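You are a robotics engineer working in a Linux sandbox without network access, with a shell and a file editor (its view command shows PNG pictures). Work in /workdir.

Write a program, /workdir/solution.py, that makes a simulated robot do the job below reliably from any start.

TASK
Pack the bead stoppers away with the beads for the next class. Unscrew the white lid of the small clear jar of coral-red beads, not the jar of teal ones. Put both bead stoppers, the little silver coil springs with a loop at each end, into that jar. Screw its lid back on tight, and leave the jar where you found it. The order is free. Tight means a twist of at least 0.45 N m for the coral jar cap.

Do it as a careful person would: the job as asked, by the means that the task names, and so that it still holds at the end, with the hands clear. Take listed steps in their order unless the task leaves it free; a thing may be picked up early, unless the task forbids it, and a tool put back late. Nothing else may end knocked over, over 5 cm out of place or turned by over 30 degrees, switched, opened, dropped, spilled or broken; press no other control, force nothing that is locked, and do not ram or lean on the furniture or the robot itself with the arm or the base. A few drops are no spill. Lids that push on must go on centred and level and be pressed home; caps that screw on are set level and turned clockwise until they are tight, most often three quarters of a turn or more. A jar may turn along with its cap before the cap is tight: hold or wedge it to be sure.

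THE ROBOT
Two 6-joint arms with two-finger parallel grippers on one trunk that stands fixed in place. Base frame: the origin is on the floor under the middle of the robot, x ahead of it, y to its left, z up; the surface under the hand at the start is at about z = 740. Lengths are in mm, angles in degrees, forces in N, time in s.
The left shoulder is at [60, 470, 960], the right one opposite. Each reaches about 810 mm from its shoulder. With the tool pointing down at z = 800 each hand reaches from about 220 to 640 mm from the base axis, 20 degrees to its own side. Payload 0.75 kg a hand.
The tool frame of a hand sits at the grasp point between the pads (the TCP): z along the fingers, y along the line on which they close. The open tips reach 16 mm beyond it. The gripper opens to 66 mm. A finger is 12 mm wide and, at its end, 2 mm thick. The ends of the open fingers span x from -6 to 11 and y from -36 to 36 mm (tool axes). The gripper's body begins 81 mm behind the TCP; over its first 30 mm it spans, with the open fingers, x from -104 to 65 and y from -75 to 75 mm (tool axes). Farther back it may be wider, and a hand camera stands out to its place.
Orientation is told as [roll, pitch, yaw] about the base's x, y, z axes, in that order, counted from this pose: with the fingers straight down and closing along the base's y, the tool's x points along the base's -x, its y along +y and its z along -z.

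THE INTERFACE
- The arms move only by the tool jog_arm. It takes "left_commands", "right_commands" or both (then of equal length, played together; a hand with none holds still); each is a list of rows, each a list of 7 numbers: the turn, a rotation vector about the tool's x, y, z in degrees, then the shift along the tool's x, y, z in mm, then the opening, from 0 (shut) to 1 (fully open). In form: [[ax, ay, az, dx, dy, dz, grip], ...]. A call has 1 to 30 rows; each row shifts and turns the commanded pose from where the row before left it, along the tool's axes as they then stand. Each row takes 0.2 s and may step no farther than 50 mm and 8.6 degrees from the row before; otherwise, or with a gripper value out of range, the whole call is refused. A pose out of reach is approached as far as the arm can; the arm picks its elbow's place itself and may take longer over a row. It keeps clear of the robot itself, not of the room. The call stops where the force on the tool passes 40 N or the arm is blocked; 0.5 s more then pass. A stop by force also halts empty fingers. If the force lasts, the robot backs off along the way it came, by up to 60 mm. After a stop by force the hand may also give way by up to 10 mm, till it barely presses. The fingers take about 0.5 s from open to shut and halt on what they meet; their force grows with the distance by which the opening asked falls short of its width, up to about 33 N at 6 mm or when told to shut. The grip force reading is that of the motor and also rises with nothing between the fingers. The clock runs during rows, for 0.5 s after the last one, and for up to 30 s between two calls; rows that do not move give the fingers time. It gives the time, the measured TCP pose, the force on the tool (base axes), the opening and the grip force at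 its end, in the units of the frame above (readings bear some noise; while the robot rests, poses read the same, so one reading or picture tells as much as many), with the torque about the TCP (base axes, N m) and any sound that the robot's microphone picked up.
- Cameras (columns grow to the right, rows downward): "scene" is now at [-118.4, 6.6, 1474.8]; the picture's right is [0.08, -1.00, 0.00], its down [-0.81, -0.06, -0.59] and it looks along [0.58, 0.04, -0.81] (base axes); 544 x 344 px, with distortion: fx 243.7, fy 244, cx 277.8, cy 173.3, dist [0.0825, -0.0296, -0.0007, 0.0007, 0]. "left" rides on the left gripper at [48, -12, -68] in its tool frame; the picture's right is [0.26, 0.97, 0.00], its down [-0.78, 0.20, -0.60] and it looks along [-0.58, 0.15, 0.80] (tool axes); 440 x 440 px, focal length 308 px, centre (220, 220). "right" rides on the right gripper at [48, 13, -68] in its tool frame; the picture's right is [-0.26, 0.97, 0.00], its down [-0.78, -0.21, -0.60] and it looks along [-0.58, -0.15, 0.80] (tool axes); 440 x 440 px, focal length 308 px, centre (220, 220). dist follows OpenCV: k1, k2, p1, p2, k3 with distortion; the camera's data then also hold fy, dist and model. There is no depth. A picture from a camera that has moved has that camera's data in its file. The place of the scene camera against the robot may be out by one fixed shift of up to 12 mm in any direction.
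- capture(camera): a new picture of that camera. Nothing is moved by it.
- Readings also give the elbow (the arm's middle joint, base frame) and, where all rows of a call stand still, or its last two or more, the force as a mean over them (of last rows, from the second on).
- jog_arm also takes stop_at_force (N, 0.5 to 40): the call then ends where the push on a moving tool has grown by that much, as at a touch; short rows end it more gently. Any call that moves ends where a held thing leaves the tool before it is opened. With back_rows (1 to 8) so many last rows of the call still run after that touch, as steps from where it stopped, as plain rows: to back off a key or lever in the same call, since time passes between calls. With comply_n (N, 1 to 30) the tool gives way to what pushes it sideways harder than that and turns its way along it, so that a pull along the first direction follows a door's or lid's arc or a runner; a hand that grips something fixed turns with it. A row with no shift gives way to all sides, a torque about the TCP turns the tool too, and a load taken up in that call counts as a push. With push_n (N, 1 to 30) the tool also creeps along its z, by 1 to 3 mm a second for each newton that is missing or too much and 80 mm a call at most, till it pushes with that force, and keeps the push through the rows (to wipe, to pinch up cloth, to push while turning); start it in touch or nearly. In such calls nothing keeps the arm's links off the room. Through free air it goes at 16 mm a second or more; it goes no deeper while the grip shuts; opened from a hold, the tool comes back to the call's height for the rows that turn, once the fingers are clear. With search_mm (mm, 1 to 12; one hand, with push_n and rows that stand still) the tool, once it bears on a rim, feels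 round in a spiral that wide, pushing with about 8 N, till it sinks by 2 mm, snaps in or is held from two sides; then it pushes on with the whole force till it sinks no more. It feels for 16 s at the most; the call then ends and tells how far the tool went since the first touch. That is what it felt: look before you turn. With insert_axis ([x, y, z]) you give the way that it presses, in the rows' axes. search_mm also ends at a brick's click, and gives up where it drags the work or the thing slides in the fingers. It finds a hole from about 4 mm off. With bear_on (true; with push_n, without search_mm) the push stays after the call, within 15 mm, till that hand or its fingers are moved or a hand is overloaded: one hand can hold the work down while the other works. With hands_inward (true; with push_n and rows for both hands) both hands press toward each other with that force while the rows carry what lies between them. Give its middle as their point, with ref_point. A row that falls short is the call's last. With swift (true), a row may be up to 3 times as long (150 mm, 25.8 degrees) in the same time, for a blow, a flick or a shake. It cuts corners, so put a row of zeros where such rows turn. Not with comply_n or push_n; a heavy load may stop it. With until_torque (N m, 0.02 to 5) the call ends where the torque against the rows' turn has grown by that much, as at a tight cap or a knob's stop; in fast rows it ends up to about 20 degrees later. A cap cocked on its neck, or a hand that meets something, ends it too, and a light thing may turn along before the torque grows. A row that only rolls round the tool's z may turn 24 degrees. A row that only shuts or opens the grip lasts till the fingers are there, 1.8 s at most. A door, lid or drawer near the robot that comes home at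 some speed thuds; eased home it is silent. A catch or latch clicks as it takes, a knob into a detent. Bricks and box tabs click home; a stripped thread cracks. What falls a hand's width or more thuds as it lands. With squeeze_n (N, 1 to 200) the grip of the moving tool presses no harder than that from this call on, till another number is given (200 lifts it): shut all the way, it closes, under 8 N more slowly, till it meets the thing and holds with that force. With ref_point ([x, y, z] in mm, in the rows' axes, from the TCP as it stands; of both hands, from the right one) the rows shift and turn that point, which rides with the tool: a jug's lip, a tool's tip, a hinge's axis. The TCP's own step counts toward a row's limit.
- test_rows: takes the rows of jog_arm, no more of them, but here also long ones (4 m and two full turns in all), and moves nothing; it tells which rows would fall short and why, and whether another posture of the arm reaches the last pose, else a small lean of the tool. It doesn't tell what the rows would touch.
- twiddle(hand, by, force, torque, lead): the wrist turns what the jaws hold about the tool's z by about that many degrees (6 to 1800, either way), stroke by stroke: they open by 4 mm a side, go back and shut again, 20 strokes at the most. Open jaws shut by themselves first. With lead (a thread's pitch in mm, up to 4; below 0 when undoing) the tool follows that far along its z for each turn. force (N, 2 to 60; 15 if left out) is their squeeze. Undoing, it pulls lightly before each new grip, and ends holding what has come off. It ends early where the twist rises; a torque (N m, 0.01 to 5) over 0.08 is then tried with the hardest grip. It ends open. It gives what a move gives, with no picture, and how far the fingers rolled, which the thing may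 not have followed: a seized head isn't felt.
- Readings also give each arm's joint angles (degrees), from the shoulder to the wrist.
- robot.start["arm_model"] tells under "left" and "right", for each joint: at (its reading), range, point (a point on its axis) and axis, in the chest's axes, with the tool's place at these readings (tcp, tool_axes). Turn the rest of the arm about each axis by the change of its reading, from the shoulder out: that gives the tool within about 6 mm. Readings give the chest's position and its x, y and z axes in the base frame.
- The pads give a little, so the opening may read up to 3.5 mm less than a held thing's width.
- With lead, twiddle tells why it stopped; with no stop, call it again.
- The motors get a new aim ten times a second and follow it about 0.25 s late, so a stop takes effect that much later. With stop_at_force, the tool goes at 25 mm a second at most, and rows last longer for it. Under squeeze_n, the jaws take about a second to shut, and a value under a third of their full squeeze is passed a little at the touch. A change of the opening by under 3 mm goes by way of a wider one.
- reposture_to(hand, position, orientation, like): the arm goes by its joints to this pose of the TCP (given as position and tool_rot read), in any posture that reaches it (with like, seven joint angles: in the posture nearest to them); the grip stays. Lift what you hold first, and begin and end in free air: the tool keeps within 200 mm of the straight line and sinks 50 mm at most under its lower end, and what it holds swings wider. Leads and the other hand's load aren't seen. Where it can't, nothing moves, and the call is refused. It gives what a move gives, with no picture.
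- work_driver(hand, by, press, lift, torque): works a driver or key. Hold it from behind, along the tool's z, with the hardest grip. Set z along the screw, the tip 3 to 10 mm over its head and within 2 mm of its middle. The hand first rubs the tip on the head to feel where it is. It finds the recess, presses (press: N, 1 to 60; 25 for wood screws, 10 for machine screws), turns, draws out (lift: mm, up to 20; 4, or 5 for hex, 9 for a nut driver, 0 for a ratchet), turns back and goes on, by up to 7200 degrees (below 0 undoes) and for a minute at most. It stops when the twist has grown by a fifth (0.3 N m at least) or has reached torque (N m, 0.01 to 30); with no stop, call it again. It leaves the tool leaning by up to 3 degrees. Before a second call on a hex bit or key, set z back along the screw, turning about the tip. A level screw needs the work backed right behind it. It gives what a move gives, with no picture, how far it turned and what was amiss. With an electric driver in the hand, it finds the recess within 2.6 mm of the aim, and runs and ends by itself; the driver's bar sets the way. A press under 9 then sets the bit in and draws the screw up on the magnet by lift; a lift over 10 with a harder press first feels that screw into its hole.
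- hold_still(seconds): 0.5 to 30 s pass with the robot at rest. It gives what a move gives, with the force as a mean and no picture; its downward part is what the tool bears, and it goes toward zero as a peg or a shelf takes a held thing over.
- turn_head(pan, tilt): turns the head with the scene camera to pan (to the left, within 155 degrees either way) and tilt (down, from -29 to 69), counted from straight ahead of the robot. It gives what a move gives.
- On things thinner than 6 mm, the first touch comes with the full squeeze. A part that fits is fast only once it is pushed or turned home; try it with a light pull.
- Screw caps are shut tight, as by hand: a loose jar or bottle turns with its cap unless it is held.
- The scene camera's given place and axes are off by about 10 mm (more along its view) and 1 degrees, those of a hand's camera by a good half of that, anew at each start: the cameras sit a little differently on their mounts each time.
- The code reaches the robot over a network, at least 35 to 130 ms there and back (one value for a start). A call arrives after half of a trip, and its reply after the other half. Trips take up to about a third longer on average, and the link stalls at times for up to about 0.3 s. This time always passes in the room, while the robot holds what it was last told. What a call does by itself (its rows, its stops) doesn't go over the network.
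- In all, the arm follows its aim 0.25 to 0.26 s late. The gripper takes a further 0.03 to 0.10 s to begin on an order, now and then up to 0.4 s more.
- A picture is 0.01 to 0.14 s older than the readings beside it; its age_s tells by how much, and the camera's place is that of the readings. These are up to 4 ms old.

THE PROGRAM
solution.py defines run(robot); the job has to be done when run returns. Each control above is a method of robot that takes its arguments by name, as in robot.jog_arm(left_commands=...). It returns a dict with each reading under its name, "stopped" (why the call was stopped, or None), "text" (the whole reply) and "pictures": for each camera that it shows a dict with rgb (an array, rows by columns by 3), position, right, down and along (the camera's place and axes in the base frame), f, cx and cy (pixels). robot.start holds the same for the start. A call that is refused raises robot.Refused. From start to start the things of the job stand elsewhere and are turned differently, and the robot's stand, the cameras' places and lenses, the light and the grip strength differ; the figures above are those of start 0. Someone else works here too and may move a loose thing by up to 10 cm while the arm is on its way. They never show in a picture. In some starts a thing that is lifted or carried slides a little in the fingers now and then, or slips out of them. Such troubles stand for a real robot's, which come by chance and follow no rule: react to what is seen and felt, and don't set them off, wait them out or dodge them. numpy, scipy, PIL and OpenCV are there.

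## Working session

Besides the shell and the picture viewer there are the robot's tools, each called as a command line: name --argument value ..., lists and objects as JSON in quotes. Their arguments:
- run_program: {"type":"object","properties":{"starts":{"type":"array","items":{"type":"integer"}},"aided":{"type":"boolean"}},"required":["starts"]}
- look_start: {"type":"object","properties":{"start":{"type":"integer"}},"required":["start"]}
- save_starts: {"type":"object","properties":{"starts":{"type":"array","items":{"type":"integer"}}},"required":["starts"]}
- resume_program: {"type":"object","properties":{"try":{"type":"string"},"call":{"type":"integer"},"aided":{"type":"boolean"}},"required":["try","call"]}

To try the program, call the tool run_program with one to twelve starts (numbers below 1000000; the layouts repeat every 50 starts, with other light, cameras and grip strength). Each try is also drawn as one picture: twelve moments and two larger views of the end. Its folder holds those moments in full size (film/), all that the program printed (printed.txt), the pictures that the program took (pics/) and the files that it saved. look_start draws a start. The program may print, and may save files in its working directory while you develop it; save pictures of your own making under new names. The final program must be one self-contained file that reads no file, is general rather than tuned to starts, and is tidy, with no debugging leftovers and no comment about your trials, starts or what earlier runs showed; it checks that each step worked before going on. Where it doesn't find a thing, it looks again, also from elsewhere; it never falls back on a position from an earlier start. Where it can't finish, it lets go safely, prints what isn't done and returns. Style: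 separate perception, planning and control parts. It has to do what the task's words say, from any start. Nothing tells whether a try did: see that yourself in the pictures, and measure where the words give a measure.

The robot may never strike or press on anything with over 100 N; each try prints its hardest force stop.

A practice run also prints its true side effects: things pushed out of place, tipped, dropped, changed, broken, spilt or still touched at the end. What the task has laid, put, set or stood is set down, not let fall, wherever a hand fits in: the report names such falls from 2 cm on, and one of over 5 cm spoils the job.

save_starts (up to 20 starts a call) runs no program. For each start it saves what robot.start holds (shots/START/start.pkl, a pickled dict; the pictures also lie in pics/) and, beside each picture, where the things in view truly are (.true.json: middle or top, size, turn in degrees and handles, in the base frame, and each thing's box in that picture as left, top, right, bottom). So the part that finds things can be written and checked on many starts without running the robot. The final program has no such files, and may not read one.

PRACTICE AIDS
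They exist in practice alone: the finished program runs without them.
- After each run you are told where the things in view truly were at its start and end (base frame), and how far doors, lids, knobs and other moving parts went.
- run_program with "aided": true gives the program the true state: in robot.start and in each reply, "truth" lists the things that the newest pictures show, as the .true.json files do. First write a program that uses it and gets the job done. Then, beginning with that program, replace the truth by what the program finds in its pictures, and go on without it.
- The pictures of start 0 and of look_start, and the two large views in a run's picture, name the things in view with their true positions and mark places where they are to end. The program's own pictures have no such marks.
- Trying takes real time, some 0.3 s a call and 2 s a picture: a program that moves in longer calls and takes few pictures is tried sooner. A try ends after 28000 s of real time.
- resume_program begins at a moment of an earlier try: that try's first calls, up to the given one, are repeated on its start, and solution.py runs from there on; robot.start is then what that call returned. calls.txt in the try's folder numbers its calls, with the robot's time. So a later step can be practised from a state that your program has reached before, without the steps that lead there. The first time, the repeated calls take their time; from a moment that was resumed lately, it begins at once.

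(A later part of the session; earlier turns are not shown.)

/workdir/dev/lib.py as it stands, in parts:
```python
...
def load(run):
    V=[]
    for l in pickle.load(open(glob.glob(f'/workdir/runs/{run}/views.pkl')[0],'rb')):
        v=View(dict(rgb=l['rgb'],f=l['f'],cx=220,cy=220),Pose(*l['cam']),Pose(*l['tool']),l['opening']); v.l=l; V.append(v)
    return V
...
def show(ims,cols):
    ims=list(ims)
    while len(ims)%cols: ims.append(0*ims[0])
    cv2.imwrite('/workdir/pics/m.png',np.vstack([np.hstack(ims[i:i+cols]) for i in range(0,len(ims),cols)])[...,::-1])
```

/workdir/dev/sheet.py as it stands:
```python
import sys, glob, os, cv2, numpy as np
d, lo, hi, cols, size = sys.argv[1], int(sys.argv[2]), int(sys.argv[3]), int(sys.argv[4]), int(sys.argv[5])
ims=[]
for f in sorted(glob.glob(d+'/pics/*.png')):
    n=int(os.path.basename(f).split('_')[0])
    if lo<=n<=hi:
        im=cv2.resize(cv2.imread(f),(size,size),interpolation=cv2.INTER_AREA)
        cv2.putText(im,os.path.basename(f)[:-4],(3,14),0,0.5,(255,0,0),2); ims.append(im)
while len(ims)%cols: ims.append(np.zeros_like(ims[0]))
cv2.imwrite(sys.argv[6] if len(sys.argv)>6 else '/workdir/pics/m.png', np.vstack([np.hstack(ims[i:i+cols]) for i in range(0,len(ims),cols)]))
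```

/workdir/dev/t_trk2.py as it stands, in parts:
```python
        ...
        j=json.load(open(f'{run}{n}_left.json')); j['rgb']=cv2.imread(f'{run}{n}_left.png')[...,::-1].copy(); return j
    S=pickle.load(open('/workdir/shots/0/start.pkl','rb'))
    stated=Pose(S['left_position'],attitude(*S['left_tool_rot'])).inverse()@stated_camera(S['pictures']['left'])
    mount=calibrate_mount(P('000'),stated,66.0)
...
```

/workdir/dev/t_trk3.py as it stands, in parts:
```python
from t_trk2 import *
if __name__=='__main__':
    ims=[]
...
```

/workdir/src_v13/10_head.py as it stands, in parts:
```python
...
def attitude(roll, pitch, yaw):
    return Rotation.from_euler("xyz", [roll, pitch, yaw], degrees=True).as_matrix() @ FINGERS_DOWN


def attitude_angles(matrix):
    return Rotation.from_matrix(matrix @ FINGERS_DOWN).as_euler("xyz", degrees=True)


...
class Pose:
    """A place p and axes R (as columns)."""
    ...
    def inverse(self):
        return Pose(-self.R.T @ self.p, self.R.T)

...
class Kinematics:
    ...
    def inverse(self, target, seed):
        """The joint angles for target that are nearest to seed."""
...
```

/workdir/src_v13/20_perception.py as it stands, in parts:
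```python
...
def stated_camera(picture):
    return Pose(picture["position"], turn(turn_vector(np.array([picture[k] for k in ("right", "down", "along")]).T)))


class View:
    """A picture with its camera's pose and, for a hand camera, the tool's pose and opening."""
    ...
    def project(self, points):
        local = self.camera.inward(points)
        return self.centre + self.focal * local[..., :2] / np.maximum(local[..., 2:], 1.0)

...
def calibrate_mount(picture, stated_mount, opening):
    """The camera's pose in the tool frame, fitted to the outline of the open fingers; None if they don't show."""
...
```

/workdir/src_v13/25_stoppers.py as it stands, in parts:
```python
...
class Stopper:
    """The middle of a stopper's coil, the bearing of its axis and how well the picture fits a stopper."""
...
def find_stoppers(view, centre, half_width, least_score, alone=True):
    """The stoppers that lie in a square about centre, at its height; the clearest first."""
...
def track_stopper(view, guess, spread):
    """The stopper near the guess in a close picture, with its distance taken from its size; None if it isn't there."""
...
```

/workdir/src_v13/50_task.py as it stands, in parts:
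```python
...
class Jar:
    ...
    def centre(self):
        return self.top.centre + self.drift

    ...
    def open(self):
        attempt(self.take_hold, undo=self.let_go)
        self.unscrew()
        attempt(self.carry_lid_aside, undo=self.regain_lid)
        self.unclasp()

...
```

run_program --starts '[198,200,201,202,203,204,205,206,207,208,209,210]' --aided false

```text
start 198: the program ran to its end; ended at 360 s after 190 calls; force stops 0; side effects: none; picture: runs/059_start198/film.png
truly, at the start (base frame, mm): coral bead jar middle [400.0, -150.0, 836.0], turned -90.0 degrees; spring bead stopper middle [441.0, 157.0, 745.0], turned -99.0 degrees; spring bead stopper middle [493.0, 127.0, 745.0], turned 20.0 degrees; coral jar cap middle [400.0, -150.0, 869.0], turned -90.0 degrees; acrylic block middle [400.0, -150.0, 770.0], turned -90.0 degrees; oval resin pendant middle [580.0, -170.0, 742.0], turned -90.0 degrees; round resin pendant middle [580.0, -110.0, 742.0], turned -90.0 degrees; silver band ring middle [550.0, 50.0, 742.0], turned -90.0 degrees; silver signet ring middle [550.0, 10.0, 744.0], turned -90.0 degrees; repair dish middle [590.0, 160.0, 752.0], turned -90.0 degrees
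truly, at the end (base frame, mm): coral bead jar middle [401.0, -151.0, 836.0], turned -88.0 degrees; spring bead stopper middle [411.0, -140.0, 834.0], turned -38.0 degrees; spring bead stopper middle [400.0, -155.0, 835.0], turned -58.0 degrees; coral jar cap middle [401.0, -151.0, 869.0], turned -19.0 degrees; acrylic block middle [400.0, -150.0, 770.0], turned -90.0 degrees; silver signet ring middle [550.0, 10.0, 744.0], turned -90.0 degrees; oval resin pendant middle [580.0, -170.0, 742.0], turned -90.0 degrees; round resin pendant middle [580.0, -110.0, 742.0], turned -90.0 degrees; silver band ring middle [550.0, 50.0, 742.0], turned -90.0 degrees; tool drawer middle [454.0, 92.0, 637.0], slid to 0.0 (shut 0.0, open 340.0); silver bangle middle [620.0, 30.0, 743.0], turned -90.0 degrees; repair dish middle [590.0, 160.0, 752.0], turned -90.0 degrees; hand mirror middle [635.0, -315.0, 746.0], turned 0.0 degrees; cleaner start key middle [714.0, 94.0, 783.0], slid to -0.0 (shut 0.0, open 2.0); packing drawer middle [454.0, -437.0, 637.0], slid to 0.0 (shut 0.0, open 340.0)
truly, parts that move: bead scale tare button slides from 0 (shut) to 2 (open) mm: -0 at the start, -0 to -0 on the way, -0 at the end; packing drawer slides from 0 (shut) to 340 (open) mm: 0 at the start, 0 to 0 on the way, 0 at the end; turntable key slides from 0 (shut) to 2 (open) mm: -0 at the start, -0 to -0 on the way, -0 at the end; tool drawer slides from 0 (shut) to 340 (open) mm: 0 at the start, 0 to 0 on the way, 0 at the end; lamp timer key slides from 0 (shut) to 2 (open) mm: -0 at the start, -0 to -0 on the way, -0 at the end; lamp tray slides from 0 (shut) to 100 (open) mm: 0 at the start, 0 to 0 on the way, 0 at the end; cleaner start key slides from 0 (shut) to 2 (open) mm: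 -0 at the start, -0 to -0 on the way, -0 at the end; turntable plate turns from 0 (shut) to 360 (open) degrees: -0 at the start, -0 to -0 on the way, -0 at the end
Both stoppers are in the jar and its lid is tight.

start 200: the program ran to its end; ended at 331 s after 186 calls; force stops 0; side effects: none; picture: runs/059_start200/film.png
truly, at the start (base frame, mm): coral bead jar middle [350.0, -150.0, 836.0], turned -90.0 degrees; spring bead stopper middle [418.0, 144.0, 745.0], turned 5.0 degrees; spring bead stopper middle [439.0, 37.0, 745.0], turned -92.0 degrees; coral jar cap middle [350.0, -150.0, 869.0], turned -90.0 degrees; acrylic block middle [350.0, -150.0, 770.0], turned -90.0 degrees; oval resin pendant middle [530.0, -170.0, 742.0], turned -90.0 degrees; silver band ring middle [500.0, 50.0, 742.0], turned -90.0 degrees; round resin pendant middle [530.0, -110.0, 742.0], turned -90.0 degrees; silver signet ring middle [500.0, 10.0, 744.0], turned -90.0 degrees; repair dish middle [540.0, 160.0, 752.0], turned -90.0 degrees; silver bangle middle [570.0, 30.0, 743.0], turned -90.0 degrees; hand mirror middle [585.0, -315.0, 746.0], turned 0.0 degrees; bead dish middle [515.0, 310.0, 757.0], turned -90.0 degrees
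truly, at the end (base frame, mm): coral bead jar middle [351.0, -151.0, 836.0], turned -91.0 degrees; spring bead stopper middle [340.0, -152.0, 834.0], turned -151.0 degrees; spring bead stopper middle [352.0, -153.0, 841.0], turned -178.0 degrees; coral jar cap middle [351.0, -151.0, 869.0], turned -19.0 degrees; acrylic block middle [350.0, -150.0, 770.0], turned -90.0 degrees; oval resin pendant middle [530.0, -170.0, 742.0], turned -90.0 degrees; round resin pendant middle [530.0, -110.0, 742.0], turned -90.0 degrees; silver bangle middle [570.0, 30.0, 743.0], turned -90.0 degrees; repair dish middle [540.0, 160.0, 752.0], turned -90.0 degrees; hand mirror middle [585.0, -315.0, 746.0], turned 0.0 degrees; bead dish middle [515.0, 310.0, 757.0], turned -90.0 degrees
truly, parts that move: turntable key slides from 0 (shut) to 2 (open) mm: -0 at the start, -0 to -0 on the way, -0 at the end; cleaner start key slides from 0 (shut) to 2 (open) mm: -0 at the start, -0 to -0 on the way, -0 at the end; bead scale tare button slides from 0 (shut) to 2 (open) mm: -0 at the start, -0 to -0 on the way, -0 at the end; lamp timer key slides from 0 (shut) to 2 (open) mm: -0 at the start, -0 to -0 on the way, -0 at the end; lamp tray slides from 0 (shut) to 100 (open) mm: 0 at the start, 0 to 0 on the way, 0 at the end; turntable plate turns from 0 (shut) to 360 (open) degrees: -0 at the start, -0 to -0 on the way, -0 at the end; cleaner lid turns from 0 (shut) to 100 (open) degrees: -0 at the start, -0 to -0 on the way, -0 at the end
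Both stoppers are in the jar and its lid is tight.

start 201: the program ran to its end; ended at 353 s after 195 calls; force stops 0; side effects: none; picture: runs/059_start201/film.png
truly, at the start (base frame, mm): coral bead jar middle [350.0, -200.0, 836.0], turned -90.0 degrees; spring bead stopper middle [369.0, 124.0, 745.0], turned 14.0 degrees; spring bead stopper middle [443.0, 79.0, 745.0], turned 34.0 degrees; coral jar cap middle [350.0, -200.0, 869.0], turned -90.0 degrees; acrylic block middle [350.0, -200.0, 770.0], turned -90.0 degrees; silver band ring middle [500.0, 0.0, 742.0], turned -90.0 degrees; silver signet ring middle [500.0, -40.0, 744.0], turned -90.0 degrees; repair dish middle [540.0, 110.0, 752.0], turned -90.0 degrees; silver bangle middle [570.0, -20.0, 743.0], turned -90.0 degrees; round resin pendant middle [530.0, -160.0, 742.0], turned -90.0 degrees; bead dish middle [515.0, 260.0, 757.0], turned -90.0 degrees; oval resin pendant middle [530.0, -220.0, 742.0], turned -90.0 degrees
truly, at the end (base frame, mm): coral bead jar middle [346.0, -202.0, 836.0], turned -91.0 degrees; spring bead stopper middle [351.0, -202.0, 838.0], turned -52.0 degrees; spring bead stopper middle [343.0, -206.0, 833.0], turned -70.0 degrees; coral jar cap middle [346.0, -202.0, 869.0], turned -9.0 degrees; acrylic block middle [350.0, -200.0, 770.0], turned -90.0 degrees; oval resin pendant middle [530.0, -220.0, 742.0], turned -90.0 degrees; round resin pendant middle [530.0, -160.0, 742.0], turned -90.0 degrees; silver bangle middle [570.0, -20.0, 743.0], turned -90.0 degrees; repair dish middle [540.0, 110.0, 752.0], turned -90.0 degrees; hand mirror middle [585.0, -365.0, 746.0], turned 0.0 degrees; bead dish middle [515.0, 260.0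, 757.0], turned -90.0 degrees
truly, parts that move: bead scale tare button slides from 0 (shut) to 2 (open) mm: -0 at the start, -0 to -0 on the way, -0 at the end; cleaner start key slides from 0 (shut) to 2 (open) mm: -0 at the start, -0 to -0 on the way, -0 at the end; lamp timer key slides from 0 (shut) to 2 (open) mm: -0 at the start, -0 to -0 on the way, -0 at the end; lamp tray slides from 0 (shut) to 100 (open) mm: 0 at the start, 0 to 0 on the way, 0 at the end; turntable key slides from 0 (shut) to 2 (open) mm: -0 at the start, -0 to -0 on the way, -0 at the end; 50 dollar key slides from 0 (shut) to 2 (open) mm: -0 at the start, -0 to -0 on the way, -0 at the end; reader OK key slides from 0 (shut) to 2 (open) mm: -0 at the start, -0 to -0 on the way, -0 at the end; cleaner lid turns from 0 (shut) to 100 (open) degrees: -0 at the start, -0 to -0 on the way, -0 at the end
Both stoppers are in the jar and its lid is tight.

start 202: the program ran to its end; ended at 394 s after 228 calls; force stops 0; side effects: none; picture: runs/059_start202/film.png
truly, at the start (base frame, mm): coral bead jar middle [400.0, -100.0, 836.0], turned -90.0 degrees; spring bead stopper middle [402.0, 183.0, 745.0], turned -84.0 degrees; spring bead stopper middle [462.0, 121.0, 745.0], turned 61.0 degrees; coral jar cap middle [400.0, -100.0, 869.0], turned -90.0 degrees; acrylic block middle [400.0, -100.0, 770.0], turned -90.0 degrees; silver band ring middle [550.0, 100.0, 742.0], turned -90.0 degrees; silver signet ring middle [550.0, 60.0, 744.0], turned -90.0 degrees; repair dish middle [590.0, 210.0, 752.0], turned -90.0 degrees; oval resin pendant middle [580.0, -120.0, 742.0], turned -90.0 degrees; round resin pendant middle [580.0, -60.0, 742.0], turned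 -90.0 degrees; silver bangle middle [620.0, 80.0, 743.0], turned -90.0 degrees; tool drawer middle [454.0, 142.0, 637.0], slid to 0.0 (shut 0.0, open 340.0); bead dish middle [565.0, 360.0, 757.0], turned -90.0 degrees
truly, at the end (base frame, mm): coral bead jar middle [400.0, -101.0, 836.0], turned -89.0 degrees; spring bead stopper middle [405.0, -98.0, 838.0], turned -76.0 degrees; spring bead stopper middle [399.0, -105.0, 833.0], turned 102.0 degrees; coral jar cap middle [400.0, -101.0, 869.0], turned -44.0 degrees; acrylic block middle [400.0, -100.0, 770.0], turned -90.0 degrees; silver signet ring middle [550.0, 60.0, 744.0], turned -90.0 degrees; silver band ring middle [550.0, 100.0, 742.0], turned -90.0 degrees; oval resin pendant middle [580.0, -120.0, 742.0], turned -90.0 degrees; round resin pendant middle [580.0, -60.0, 742.0], turned -90.0 degrees; tool drawer middle [454.0, 142.0, 637.0], slid to 0.0 (shut 0.0, open 340.0); silver bangle middle [620.0, 80.0, 743.0], turned -90.0 degrees; repair dish middle [590.0, 210.0, 752.0], turned -90.0 degrees; hand mirror middle [635.0, -265.0, 746.0], turned 0.0 degrees; cleaner start key middle [714.0, 144.0, 783.0], slid to -0.0 (shut 0.0, open 2.0); packing drawer middle [454.0, -387.0, 637.0], slid to 0.0 (shut 0.0, open 340.0)
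truly, parts that move: tool drawer slides from 0 (shut) to 340 (open) mm: 0 at the start, 0 to 0 on the way, 0 at the end; packing drawer slides from 0 (shut) to 340 (open) mm: 0 at the start, 0 to 0 on the way, 0 at the end; bead scale tare button slides from 0 (shut) to 2 (open) mm: -0 at the start, -0 to -0 on the way, -0 at the end; 10 dollar key slides from 0 (shut) to 2 (open) mm: -0 at the start, -0 to -0 on the way, -0 at the end; cleaner start key slides from 0 (shut) to 2 (open) mm: -0 at the start, -0 to -0 on the way, -0 at the end; lamp timer key slides from 0 (shut) to 2 (open) mm: -0 at the start, -0 to -0 on the way, -0 at the end; lamp tray slides from 0 (shut) to 100 (open) mm: 0 at the start, 0 to 0 on the way, 0 at the end; turntable key slides from 0 (shut) to 2 (open) mm: -0 at the start, -0 to -0 on the way, -0 at the end
Both stoppers are in the jar and its lid is tight.

start 203: the program ran to its end; ended at 310 s after 169 calls; force stops 0; side effects: none; picture: runs/059_start203/film.png
truly, at the start (base frame, mm): coral bead jar middle [350.0, -150.0, 836.0], turned -90.0 degrees; spring bead stopper middle [283.0, 146.0, 745.0], turned -80.0 degrees; spring bead stopper middle [382.0, 174.0, 745.0], turned -154.0 degrees; coral jar cap middle [350.0, -150.0, 869.0], turned -90.0 degrees; acrylic block middle [350.0, -150.0, 770.0], turned -90.0 degrees; silver band ring middle [500.0, 50.0, 742.0], turned -90.0 degrees; silver signet ring middle [500.0, 10.0, 744.0], turned -90.0 degrees; repair dish middle [540.0, 160.0, 752.0], turned -90.0 degrees; round resin pendant middle [530.0, -110.0, 742.0], turned -90.0 degrees; oval resin pendant middle [530.0, -170.0, 742.0], turned -90.0 degrees
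truly, at the end (base frame, mm): coral bead jar middle [347.0, -152.0, 836.0], turned -89.0 degrees; spring bead stopper middle [346.0, -158.0, 838.0], turned -73.0 degrees; spring bead stopper middle [346.0, -141.0, 845.0], turned -23.0 degrees; coral jar cap middle [347.0, -152.0, 869.0], turned -4.0 degrees; acrylic block middle [350.0, -150.0, 770.0], turned -90.0 degrees; oval resin pendant middle [530.0, -170.0, 742.0], turned -90.0 degrees; round resin pendant middle [530.0, -110.0, 742.0], turned -90.0 degrees; silver bangle middle [570.0, 30.0, 743.0], turned -90.0 degrees; repair dish middle [540.0, 160.0, 752.0], turned -90.0 degrees; hand mirror middle [585.0, -315.0, 746.0], turned 0.0 degrees; bead dish middle [515.0, 310.0, 757.0], turned -90.0 degrees
truly, parts that move: bead scale tare button slides from 0 (shut) to 2 (open) mm: -0 at the start, -0 to -0 on the way, -0 at the end; turntable key slides from 0 (shut) to 2 (open) mm: -0 at the start, -0 to -0 on the way, -0 at the end; lamp timer key slides from 0 (shut) to 2 (open) mm: -0 at the start, -0 to -0 on the way, -0 at the end; cleaner start key slides from 0 (shut) to 2 (open) mm: -0 at the start, -0 to -0 on the way, -0 at the end; lamp tray slides from 0 (shut) to 100 (open) mm: 0 at the start, 0 to 0 on the way, 0 at the end; 10 dollar key slides from 0 (shut) to 2 (open) mm: -0 at the start, -0 to -0 on the way, -0 at the end; 25 dollar key slides from 0 (shut) to 2 (open) mm: -0 at the start, -0 to -0 on the way, -0 at the end
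Both stoppers are in the jar and its lid is tight.

start 204: the program ran to its end; ended at 510 s after 274 calls; force stops 0; side effects: none; picture: runs/059_start204/film.png
truly, at the start (base frame, mm): coral bead jar middle [450.0, -150.0, 836.0], turned -90.0 degrees; spring bead stopper middle [474.0, 100.0, 745.0], turned -90.0 degrees; spring bead stopper middle [527.0, 52.0, 745.0], turned -24.0 degrees; coral jar cap middle [450.0, -150.0, 869.0], turned -90.0 degrees; acrylic block middle [450.0, -150.0, 770.0], turned -90.0 degrees
truly, at the end (base frame, mm): coral bead jar middle [448.0, -146.0, 836.0], turned -83.0 degrees; spring bead stopper middle [399.0, -124.0, 744.0], turned 53.0 degrees; spring bead stopper middle [439.0, -139.0, 836.0], turned 120.0 degrees; coral jar cap middle [448.0, -146.0, 869.0], turned -21.0 degrees; acrylic block middle [450.0, -150.0, 770.0], turned -90.0 degrees; silver signet ring middle [600.0, 10.0, 744.0], turned -90.0 degrees; silver band ring middle [600.0, 50.0, 742.0], turned -90.0 degrees; oval resin pendant middle [630.0, -170.0, 742.0], turned -90.0 degrees; bead dish middle [615.0, 310.0, 757.0], turned -90.0 degrees; teal jar cap middle [700.0, 350.0, 809.0], turned -90.0 degrees; tool drawer middle [504.0, 92.0, 637.0], slid to 0.0 (shut 0.0, open 340.0); silver bangle middle [670.0, 30.0, 743.0], turned -90.0 degrees; repair dish middle [640.0, 160.0, 752.0], turned -90.0 degrees; purple bracelet middle [670.0, 505.0, 852.0], turned -90.0 degrees; teal bead jar middle [700.0, 350.0, 776.0], turned -90.0 degrees; bracelet arm middle [670.0, 530.0, 810.0], turned -90.0 degrees
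truly, parts that move: tool drawer slides from 0 (shut) to 340 (open) mm: 0 at the start, 0 to 0 on the way, 0 at the end; bead scale tare button slides from 0 (shut) to 2 (open) mm: -0 at the start, -0 to -0 on the way, -0 at the end; packing drawer slides from 0 (shut) to 340 (open) mm: 0 at the start, 0 to 0 on the way, 0 at the end; lamp timer key slides from 0 (shut) to 2 (open) mm: -0 at the start, -0 to -0 on the way, -0 at the end; lamp tray slides from 0 (shut) to 100 (open) mm: 0 at the start, 0 to 0 on the way, 0 at the end; cleaner start key slides from 0 (shut) to 2 (open) mm: -0 at the start, -0 to -0 on the way, -0 at the end; turntable plate turns from 0 (shut) to 360 (open) degrees: -0 at the start, -0 to -0 on the way, -0 at the end; turntable key slides from 0 (shut) to 2 (open) mm: -0 at the start, -0 to -0 on the way, -0 at the end
Not done: 1 of 2 stoppers were not seen to go into the jar.

start 205: the program ran to its end; ended at 395 s after 218 calls; force stops 0; side effects: none; picture: runs/059_start205/film.png
truly, at the start (base frame, mm): coral bead jar middle [350.0, -150.0, 836.0], turned -90.0 degrees; spring bead stopper middle [286.0, 129.0, 745.0], turned -122.0 degrees; spring bead stopper middle [423.0, 85.0, 745.0], turned -12.0 degrees; coral jar cap middle [350.0, -150.0, 869.0], turned -90.0 degrees; acrylic block middle [350.0, -150.0, 770.0], turned -90.0 degrees; silver band ring middle [500.0, 50.0, 742.0], turned -90.0 degrees; silver signet ring middle [500.0, 10.0, 744.0], turned -90.0 degrees; repair dish middle [540.0, 160.0, 752.0], turned -90.0 degrees; silver bangle middle [570.0, 30.0, 743.0], turned -90.0 degrees; bead dish middle [515.0, 310.0, 757.0], turned -90.0 degrees
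truly, at the end (base frame, mm): coral bead jar middle [351.0, -150.0, 836.0], turned -90.0 degrees; spring bead stopper middle [351.0, -144.0, 836.0], turned -35.0 degrees; spring bead stopper middle [350.0, -154.0, 833.0], turned -69.0 degrees; coral jar cap middle [351.0, -150.0, 869.0], turned -13.0 degrees; acrylic block middle [350.0, -150.0, 770.0], turned -90.0 degrees; round resin pendant middle [530.0, -110.0, 742.0], turned -90.0 degrees; oval resin pendant middle [530.0, -170.0, 742.0], turned -90.0 degrees; silver bangle middle [570.0, 30.0, 743.0], turned -90.0 degrees; repair dish middle [540.0, 160.0, 752.0], turned -90.0 degrees; hand mirror middle [585.0, -315.0, 746.0], turned 0.0 degrees; bead dish middle [515.0, 310.0, 757.0], turned -90.0 degrees
truly, parts that move: bead scale tare button slides from 0 (shut) to 2 (open) mm: -0 at the start, -0 to -0 on the way, -0 at the end; lamp timer key slides from 0 (shut) to 2 (open) mm: -0 at the start, -0 to -0 on the way, -0 at the end; lamp tray slides from 0 (shut) to 100 (open) mm: 0 at the start, 0 to 0 on the way, 0 at the end; cleaner start key slides from 0 (shut) to 2 (open) mm: -0 at the start, -0 to -0 on the way, -0 at the end; 10 dollar key slides from 0 (shut) to 2 (open) mm: -0 at the start, -0 to -0 on the way, -0 at the end; 25 dollar key slides from 0 (shut) to 2 (open) mm: -0 at the start, -0 to -0 on the way, -0 at the end; 50 dollar key slides from 0 (shut) to 2 (open) mm: -0 at the start, -0 to -0 on the way, -0 at the end; turntable key slides from 0 (shut) to 2 (open) mm: -0 at the start, -0 to -0 on the way, -0 at the end
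Both stoppers are in the jar and its lid is tight.

start 206: the program ran to its end; ended at 291 s after 175 calls; force stops 0; side effects: none; picture: runs/059_start206/film.png
truly, at the start (base frame, mm): coral bead jar middle [400.0, -200.0, 836.0], turned -90.0 degrees; spring bead stopper middle [305.0, -9.0, 745.0], turned 21.0 degrees; spring bead stopper middle [416.0, 97.0, 745.0], turned 84.0 degrees; coral jar cap middle [400.0, -200.0, 869.0], turned -90.0 degrees; acrylic block middle [400.0, -200.0, 770.0], turned -90.0 degrees; silver band ring middle [550.0, 0.0, 742.0], turned -90.0 degrees; silver signet ring middle [550.0, -40.0, 744.0], turned -90.0 degrees; repair dish middle [590.0, 110.0, 752.0], turned -90.0 degrees
truly, at the end (base frame, mm): coral bead jar middle [401.0, -199.0, 836.0], turned -90.0 degrees; spring bead stopper middle [389.0, -201.0, 835.0], turned 94.0 degrees; spring bead stopper middle [401.0, -203.0, 833.0], turned 101.0 degrees; coral jar cap middle [401.0, -199.0, 869.0], turned -27.0 degrees; acrylic block middle [400.0, -200.0, 770.0], turned -90.0 degrees; round resin pendant middle [580.0, -160.0, 742.0], turned -90.0 degrees; oval resin pendant middle [580.0, -220.0, 742.0], turned -90.0 degrees; tool drawer middle [454.0, 42.0, 637.0], slid to 0.0 (shut 0.0, open 340.0); silver bangle middle [620.0, -20.0, 743.0], turned -90.0 degrees; repair dish middle [590.0, 110.0, 752.0], turned -90.0 degrees; hand mirror middle [635.0, -365.0, 746.0], turned 0.0 degrees; bead dish middle [565.0, 260.0, 757.0], turned -90.0 degrees; packing drawer middle [454.0, -487.0, 637.0], slid to 0.0 (shut 0.0, open 340.0)
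truly, parts that move: tool drawer slides from 0 (shut) to 340 (open) mm: 0 at the start, 0 to 0 on the way, 0 at the end; cleaner start key slides from 0 (shut) to 2 (open) mm: -0 at the start, -0 to -0 on the way, -0 at the end; packing drawer slides from 0 (shut) to 340 (open) mm: 0 at the start, 0 to 0 on the way, 0 at the end; lamp timer key slides from 0 (shut) to 2 (open) mm: -0 at the start, -0 to -0 on the way, -0 at the end; lamp tray slides from 0 (shut) to 100 (open) mm: 0 at the start, 0 to 0 on the way, 0 at the end; bead scale tare button slides from 0 (shut) to 2 (open) mm: -0 at the start, -0 to -0 on the way, -0 at the end; reader OK key slides from 0 (shut) to 2 (open) mm: -0 at the start, -0 to -0 on the way, -0 at the end; turntable key slides from 0 (shut) to 2 (open) mm: -0 at the start, -0 to -0 on the way, -0 at the end
Both stoppers are in the jar and its lid is tight.

start 207: the program ran to its end; ended at 325 s after 180 calls; force stops 0; side effects: none; picture: runs/059_start207/film.png
truly, at the start (base frame, mm): coral bead jar middle [350.0, -100.0, 836.0], turned -90.0 degrees; spring bead stopper middle [342.0, 193.0, 745.0], turned -175.0 degrees; spring bead stopper middle [407.0, 224.0, 745.0], turned -70.0 degrees; coral jar cap middle [350.0, -100.0, 869.0], turned -90.0 degrees; acrylic block middle [350.0, -100.0, 770.0], turned -90.0 degrees; silver band ring middle [500.0, 100.0, 742.0], turned -90.0 degrees; silver signet ring middle [500.0, 60.0, 744.0], turned -90.0 degrees; repair dish middle [540.0, 210.0, 752.0], turned -90.0 degrees; silver bangle middle [570.0, 80.0, 743.0], turned -90.0 degrees; oval resin pendant middle [530.0, -120.0, 742.0], turned -90.0 degrees; round resin pendant middle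 [530.0, -60.0, 742.0], turned -90.0 degrees; bead dish middle [515.0, 360.0, 757.0], turned -90.0 degrees; cleaner start key middle [664.0, 144.0, 783.0], slid to -0.0 (shut 0.0, open 2.0); teal jar cap middle [600.0, 400.0, 809.0], turned -90.0 degrees
truly, at the end (base frame, mm): coral bead jar middle [347.0, -102.0, 836.0], turned -90.0 degrees; spring bead stopper middle [333.0, -99.0, 837.0], turned 31.0 degrees; spring bead stopper middle [344.0, -108.0, 841.0], turned -139.0 degrees; coral jar cap middle [347.0, -102.0, 869.0], turned -26.0 degrees; acrylic block middle [350.0, -100.0, 770.0], turned -90.0 degrees; silver signet ring middle [500.0, 60.0, 744.0], turned -90.0 degrees; oval resin pendant middle [530.0, -120.0, 742.0], turned -90.0 degrees; round resin pendant middle [530.0, -60.0, 742.0], turned -90.0 degrees; silver bangle middle [570.0, 80.0, 743.0], turned -90.0 degrees; repair dish middle [540.0, 210.0, 752.0], turned -90.0 degrees; hand mirror middle [585.0, -265.0, 746.0], turned 0.0 degrees; bead dish middle [515.0, 360.0, 757.0], turned -90.0 degrees
truly, parts that move: cleaner start key slides from 0 (shut) to 2 (open) mm: -0 at the start, -0 to -0 on the way, -0 at the end; bead scale tare button slides from 0 (shut) to 2 (open) mm: -0 at the start, -0 to -0 on the way, -0 at the end; turntable key slides from 0 (shut) to 2 (open) mm: -0 at the start, -0 to -0 on the way, -0 at the end; lamp timer key slides from 0 (shut) to 2 (open) mm: -0 at the start, -0 to -0 on the way, -0 at the end; 10 dollar key slides from 0 (shut) to 2 (open) mm: -0 at the start, -0 to -0 on the way, -0 at the end; 25 dollar key slides from 0 (shut) to 2 (open) mm: -0 at the start, -0 to -0 on the way, -0 at the end; lamp tray slides from 0 (shut) to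 100 (open) mm: 0 at the start, 0 to 0 on the way, 0 at the end; turntable plate turns from 0 (shut) to 360 (open) degrees: -0 at the start, -0 to -0 on the way, -0 at the end
Both stoppers are in the jar and its lid is tight.

start 208: the program ran to its end; ended at 372 s after 207 calls; force stops 0; side effects: none; picture: runs/059_start208/film.png
truly, at the start (base frame, mm): coral bead jar middle [450.0, -200.0, 836.0], turned -90.0 degrees; spring bead stopper middle [368.0, 5.0, 745.0], turned -147.0 degrees; spring bead stopper middle [539.0, 114.0, 745.0], turned -126.0 degrees; coral jar cap middle [450.0, -200.0, 869.0], turned -90.0 degrees; acrylic block middle [450.0, -200.0, 770.0], turned -90.0 degrees
truly, at the end (base frame, mm): coral bead jar middle [451.0, -200.0, 836.0], turned -87.0 degrees; spring bead stopper middle [459.0, -202.0, 852.0], turned 128.0 degrees; spring bead stopper middle [447.0, -197.0, 831.0], turned 130.0 degrees; coral jar cap middle [451.0, -200.0, 869.0], turned -28.0 degrees; acrylic block middle [450.0, -200.0, 770.0], turned -90.0 degrees; silver signet ring middle [600.0, -40.0, 744.0], turned -90.0 degrees; oval resin pendant middle [630.0, -220.0, 742.0], turned -90.0 degrees; round resin pendant middle [630.0, -160.0, 742.0], turned -90.0 degrees; silver band ring middle [600.0, 0.0, 742.0], turned -90.0 degrees; tool drawer middle [504.0, 42.0, 637.0], slid to 0.0 (shut 0.0, open 340.0); silver bangle middle [670.0, -20.0, 743.0], turned -90.0 degrees; repair dish middle [640.0, 110.0, 752.0], turned -90.0 degrees; hand mirror middle [685.0, -365.0, 746.0], turned 0.0 degrees; cleaner start key middle [764.0, 44.0, 783.0], slid to -0.0 (shut 0.0, open 2.0); lamp timer key middle [860.0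, -210.0, 826.0], slid to -0.0 (shut 0.0, open 2.0); packing drawer middle [504.0, -487.0, 637.0], slid to 0.0 (shut 0.0, open 340.0)
truly, parts that move: packing drawer slides from 0 (shut) to 340 (open) mm: 0 at the start, 0 to 0 on the way, 0 at the end; tool drawer slides from 0 (shut) to 340 (open) mm: 0 at the start, 0 to 0 on the way, 0 at the end; cleaner start key slides from 0 (shut) to 2 (open) mm: -0 at the start, -0 to -0 on the way, -0 at the end; lamp timer key slides from 0 (shut) to 2 (open) mm: -0 at the start, -0 to -0 on the way, -0 at the end; lamp tray slides from 0 (shut) to 100 (open) mm: 0 at the start, 0 to 0 on the way, 0 at the end; turntable key slides from 0 (shut) to 2 (open) mm: -0 at the start, -0 to -0 on the way, -0 at the end; bead scale tare button slides from 0 (shut) to 2 (open) mm: -0 at the start, -0 to -0 on the way, -0 at the end; turntable plate turns from 0 (shut) to 360 (open) degrees: -0 at the start, -0 to -0 on the way, -0 at the end
Both stoppers are in the jar and its lid is tight.

start 209: the program ran to its end; ended at 306 s after 177 calls; force stops 0; side effects: none; picture: runs/059_start209/film.png
truly, at the start (base frame, mm): coral bead jar middle [400.0, -150.0, 836.0], turned -90.0 degrees; spring bead stopper middle [373.0, 159.0, 745.0], turned -7.0 degrees; spring bead stopper middle [455.0, 160.0, 745.0], turned -15.0 degrees; coral jar cap middle [400.0, -150.0, 869.0], turned -90.0 degrees; acrylic block middle [400.0, -150.0, 770.0], turned -90.0 degrees; silver band ring middle [550.0, 50.0, 742.0], turned -90.0 degrees
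truly, at the end (base frame, mm): coral bead jar middle [402.0, -150.0, 836.0], turned -90.0 degrees; spring bead stopper middle [403.0, -156.0, 839.0], turned -46.0 degrees; spring bead stopper middle [386.0, -153.0, 838.0], turned -103.0 degrees; coral jar cap middle [402.0, -150.0, 869.0], turned -28.0 degrees; acrylic block middle [400.0, -150.0, 770.0], turned -90.0 degrees; oval resin pendant middle [580.0, -170.0, 742.0], turned -90.0 degrees; round resin pendant middle [580.0, -110.0, 742.0], turned -90.0 degrees; tool drawer middle [454.0, 92.0, 637.0], slid to 0.0 (shut 0.0, open 340.0); silver bangle middle [620.0, 30.0, 743.0], turned -90.0 degrees; repair dish middle [590.0, 160.0, 752.0], turned -90.0 degrees; hand mirror middle [635.0, -315.0, 746.0], turned 0.0 degrees; packing drawer middle [454.0, -437.0, 637.0], slid to 0.0 (shut 0.0, open 340.0); bead dish middle [565.0, 310.0, 757.0], turned -90.0 degrees
truly, parts that move: tool drawer slides from 0 (shut) to 340 (open) mm: 0 at the start, 0 to 0 on the way, 0 at the end; cleaner start key slides from 0 (shut) to 2 (open) mm: -0 at the start, -0 to -0 on the way, -0 at the end; packing drawer slides from 0 (shut) to 340 (open) mm: 0 at the start, 0 to 0 on the way, 0 at the end; lamp timer key slides from 0 (shut) to 2 (open) mm: -0 at the start, -0 to -0 on the way, -0 at the end; bead scale tare button slides from 0 (shut) to 2 (open) mm: -0 at the start, -0 to -0 on the way, -0 at the end; lamp tray slides from 0 (shut) to 100 (open) mm: 0 at the start, 0 to 0 on the way, 0 at the end; 50 dollar key slides from 0 (shut) to 2 (open) mm: -0 at the start, -0 to -0 on the way, -0 at the end
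Both stoppers are in the jar and its lid is tight.

start 210: the program ran to its end; ended at 338 s after 183 calls; force stops 0; side effects: none; picture: runs/059_start210/film.png
truly, at the start (base frame, mm): coral bead jar middle [400.0, -150.0, 836.0], turned -90.0 degrees; spring bead stopper middle [428.0, 42.0, 745.0], turned 76.0 degrees; spring bead stopper middle [468.0, 32.0, 745.0], turned 105.0 degrees; coral jar cap middle [400.0, -150.0, 869.0], turned -90.0 degrees; acrylic block middle [400.0, -150.0, 770.0], turned -90.0 degrees; silver band ring middle [550.0, 50.0, 742.0], turned -90.0 degrees; silver signet ring middle [550.0, 10.0, 744.0], turned -90.0 degrees; repair dish middle [590.0, 160.0, 752.0], turned -90.0 degrees
truly, at the end (base frame, mm): coral bead jar middle [403.0, -149.0, 836.0], turned -87.0 degrees; spring bead stopper middle [413.0, -148.0, 836.0], turned 96.0 degrees; spring bead stopper middle [393.0, -149.0, 836.0], turned 10.0 degrees; coral jar cap middle [403.0, -149.0, 869.0], turned -23.0 degrees; acrylic block middle [401.0, -150.0, 770.0], turned -90.0 degrees; oval resin pendant middle [580.0, -170.0, 742.0], turned -90.0 degrees; round resin pendant middle [580.0, -110.0, 742.0], turned -90.0 degrees; tool drawer middle [454.0, 92.0, 637.0], slid to 0.0 (shut 0.0, open 340.0); silver bangle middle [620.0, 30.0, 743.0], turned -90.0 degrees; repair dish middle [590.0, 160.0, 752.0], turned -90.0 degrees; hand mirror middle [635.0, -315.0, 746.0], turned 0.0 degrees; bead dish middle [565.0, 310.0, 757.0], turned -90.0 degrees; packing drawer middle [454.0, -437.0, 637.0], slid to 0.0 (shut 0.0, open 340.0)
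truly, parts that move: tool drawer slides from 0 (shut) to 340 (open) mm: 0 at the start, 0 to 0 on the way, 0 at the end; cleaner start key slides from 0 (shut) to 2 (open) mm: -0 at the start, -0 to -0 on the way, -0 at the end; bead scale tare button slides from 0 (shut) to 2 (open) mm: -0 at the start, -0 to -0 on the way, -0 at the end; packing drawer slides from 0 (shut) to 340 (open) mm: 0 at the start, 0 to 0 on the way, 0 at the end; lamp timer key slides from 0 (shut) to 2 (open) mm: -0 at the start, -0 to -0 on the way, -0 at the end; lamp tray slides from 0 (shut) to 100 (open) mm: 0 at the start, 0 to 0 on the way, 0 at the end; turntable key slides from 0 (shut) to 2 (open) mm: -0 at the start, -0 to -0 on the way, -0 at the end
Both stoppers are in the jar and its lid is tight.
```

```bash
cd /workdir && md5sum solution.py final_v13.py && for d in runs/059_*; do echo -n "${d##*start}:$(grep -c reposture_to $d/calls.txt) "; done; echo; grep -n "reposture" runs/059_start204/calls.txt | tr '\n' ';'; python3 dev/sheet.py runs/059_start204 70 330 9 200 pics/m.png
```

```text
fa735b6a2fe4ce9a253b95bb42809b3c  solution.py
fa735b6a2fe4ce9a253b95bb42809b3c  final_v13.py
198:4 200:4 201:4 202:6 203:4 204:6 205:6 206:4 207:4 208:4 209:4 210:4 
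1:1 0.8 s reposture_to;2:2 1.9 s reposture_to;78:78 143.4 s reposture_to;113:113 204.9 s reposture_to;116:116 210.8 s reposture_to;223:223 394.2 s reposture_to;
```

View /workdir/pics/m.png

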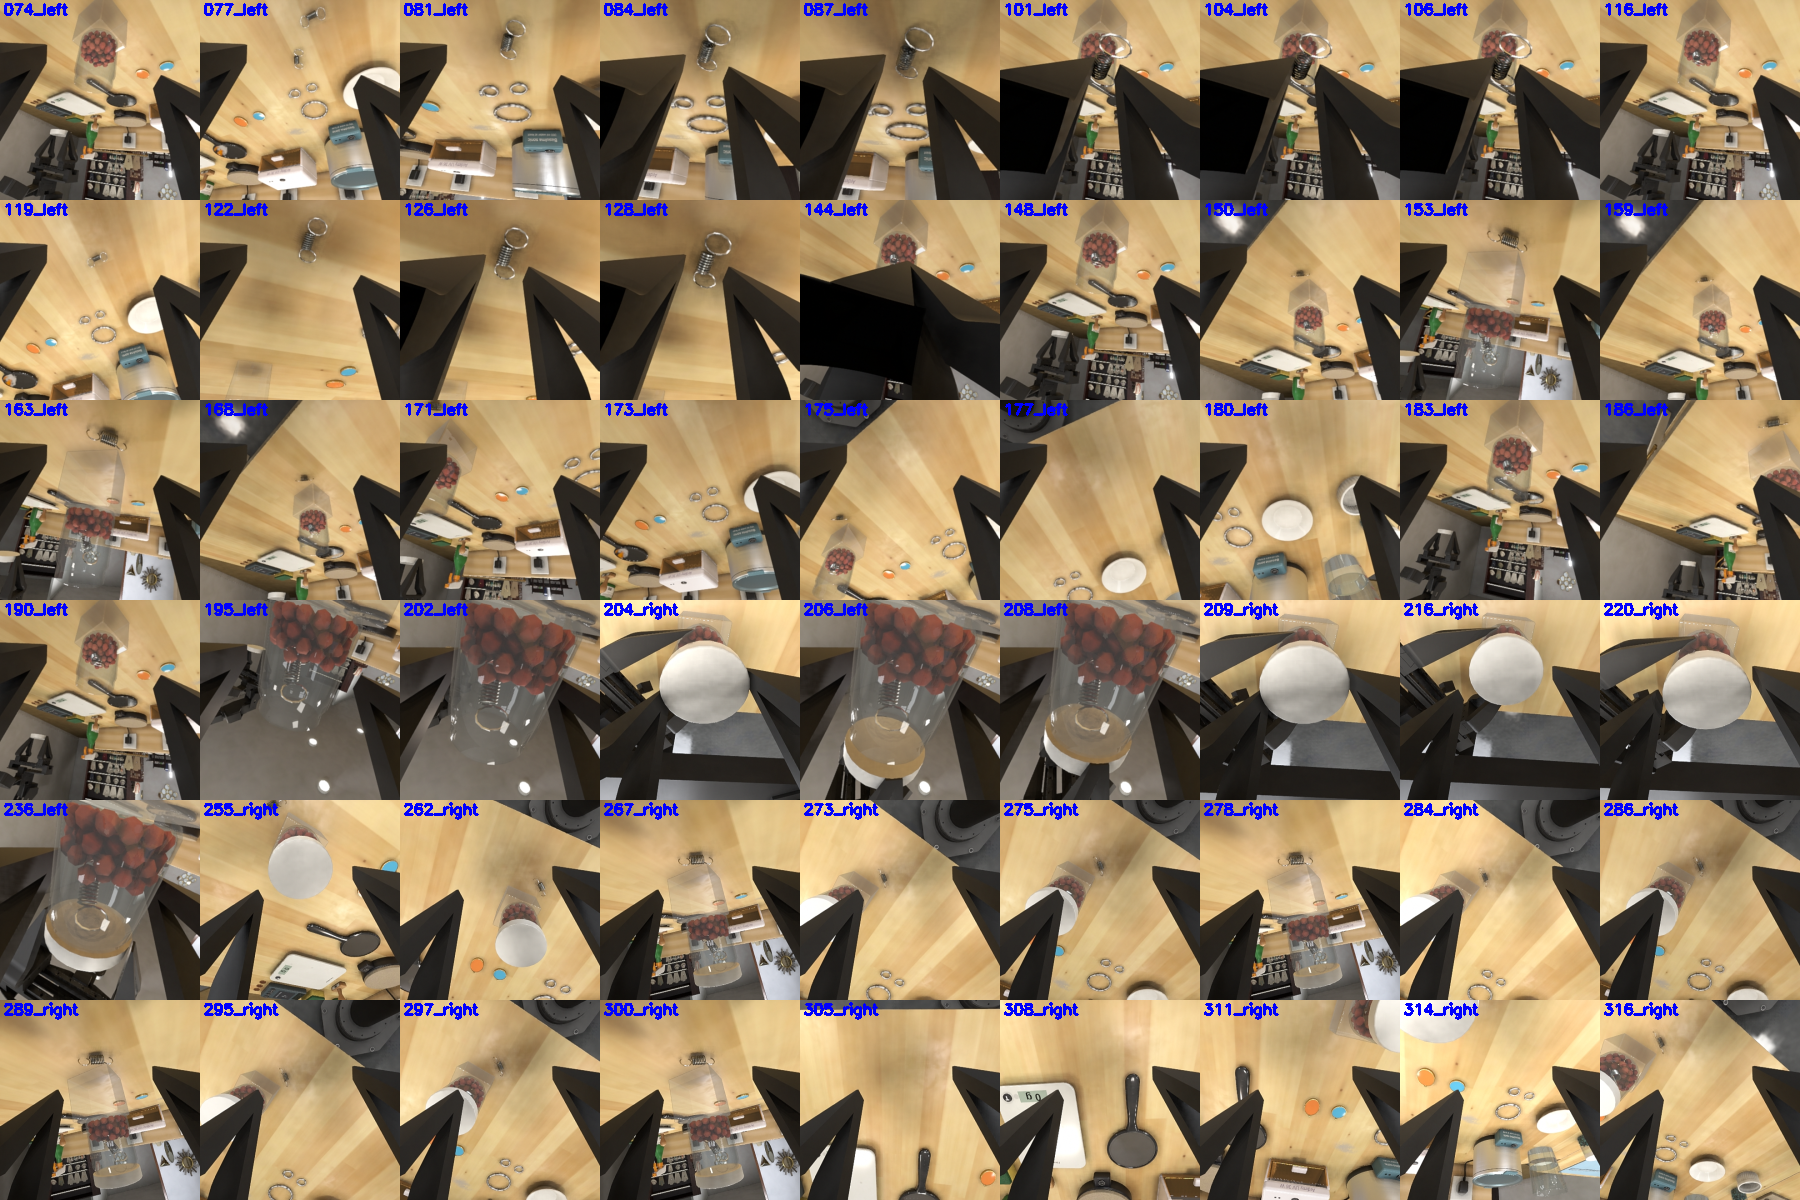

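```bash
cd /workdir/dev && cat > t_204.py <<'E'
from lib import *
run='/workdir/runs/059_start204/pics/'
def P(n):
    j=json.load(open(f'{run}{n}.json')); j['rgb']=cv2.imread(f'{run}{n}.png')[...,::-1].copy(); return j
S=pickle.load(open('/workdir/shots/0/start.pkl','rb'))
stated={s:Pose(S[s+'_position'],attitude(*S[s+'_tool_rot'])).inverse()@stated_camera(S['pictures'][s]) for s in ('left','right')}
mount={s:calibrate_mount(P('000_'+s),stated[s],66.0) for s in stated}
def view(n):
    s=n[4:]; j=P(n); tool=stated_camera(j)@stated[s].inverse(); return View(j,tool@mount[s],tool,66.0)
true_c=np.array([399,-124,744.7])
if __name__=='__main__':
    ims=[]
    for n in '150_left 153_left 159_left 163_left 168_left 186_left 262_right 267_right 275_right 278_right 297_right 300_right'.split():
        v=view(n); far=v.tool.p[2]>850
        f=find_stoppers(v,true_c,100 if far else 35,0.04,alone=far)
        t=not far and track_stopper(v,Stopper(true_c,53,1),35)
        print(n,'tool',v.tool.p,'rot',attitude_angles(v.tool.R),[(s.centre.round(),int(s.heading),round(float(s.score),3)) for s in f[:3]], t and (t.centre.round(),t.heading,round(t.score,2)))
        u=v.project(true_c).astype(int); u=np.clip(u,[75,75],[365,365])
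        im=cv2.resize(v.rgb.astype(np.uint8)[u[1]-75:u[1]+75,u[0]-75:u[0]+75],None,fx=2.6,fy=2.6,interpolation=cv2.INTER_CUBIC); cv2.putText(im,n,(3,16),0,0.6,(0,0,255),2); ims.append(im)
    show(ims,4)
E
python3 t_204.py; sed -n 108,120p /workdir/runs/059_start204/calls.txt | tr '\n' ';'
```

```text
150_left tool [316.3 -33.7 916. ] rot [  2.4  -9.7 -61.7] [(array([ 396., -123.,  745.]), 210, 0.091)] False
153_left tool [ 363.8 -108.4  803.7] rot [  2.8 -40.3 -32.3] [(array([ 409., -124.,  745.]), 210, 0.091), (array([ 397., -123.,  745.]), 330, 0.074)] None
159_left tool [301.4 -27.1 919.1] rot [  2.5  -9.5 -62.7] [(array([ 400., -122.,  745.]), 255, 0.095)] False
163_left tool [ 364.7 -108.3  804.1] rot [  3.3 -40.3 -32.9] [(array([ 408., -124.,  745.]), 210, 0.09), (array([ 397., -121.,  745.]), 15, 0.068)] None
168_left tool [302.1 -28.2 918.8] rot [  2.5  -9.7 -62.7] [(array([ 399., -123.,  745.]), 45, 0.067)] False
186_left tool [ 293.3 -127.   903.6] rot [  2.3 -24.3 -67.9] [(array([ 405., -125.,  745.]), 45, 0.073)] False
262_right tool [ 390.  -189.6  924.8] rot [ 0.5 21.1 38.3] [(array([ 388., -128.,  745.]), 30, 0.088)] False
267_right tool [ 359.4 -116.6  805.7] rot [ -0.9 -38.8 -13.2] [(array([ 415., -138.,  745.]), 60, 0.093), (array([ 400., -134.,  745.]), 270, 0.074)] None
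275_right tool [ 383.4 -116.6  926.7] rot [ 0.9 16.7 46.1] [(array([ 389., -127.,  745.]), 60, 0.101), (array([ 480., -125.,  745.]), 30, 0.055)] False
278_right tool [ 360.6 -116.2  805. ] rot [ -0.7 -38.6 -13.6] [(array([ 413., -138.,  745.]), 60, 0.1), (array([ 401., -135.,  745.]), 15, 0.073)] None
297_right tool [ 382.1 -116.5  928.5] rot [ 0.8 16.8 46.2] [(array([ 389., -127.,  745.]), 60, 0.095), (array([ 479., -126.,  745.]), 30, 0.047)] False
300_right tool [ 360.  -117.9  804.3] rot [ -0.9 -38.6 -13.6] [(array([ 415., -137.,  745.]), 60, 0.095), (array([ 400., -134.,  745.]), 15, 0.07)] None
108 197.2 s jog_arm;109 199.4 s jog_arm;110 200.4 s jog_arm;111 202.4 s jog_arm;112 204.1 s jog_arm;113 204.9 s reposture_to;114 207.9 s jog_arm;115 209.9 s jog_arm;116 210.8 s reposture_to;117 212.8 s jog_arm;118 212.8 s capture;119 214.3 s jog_arm;120 215.7 s jog_arm;
```

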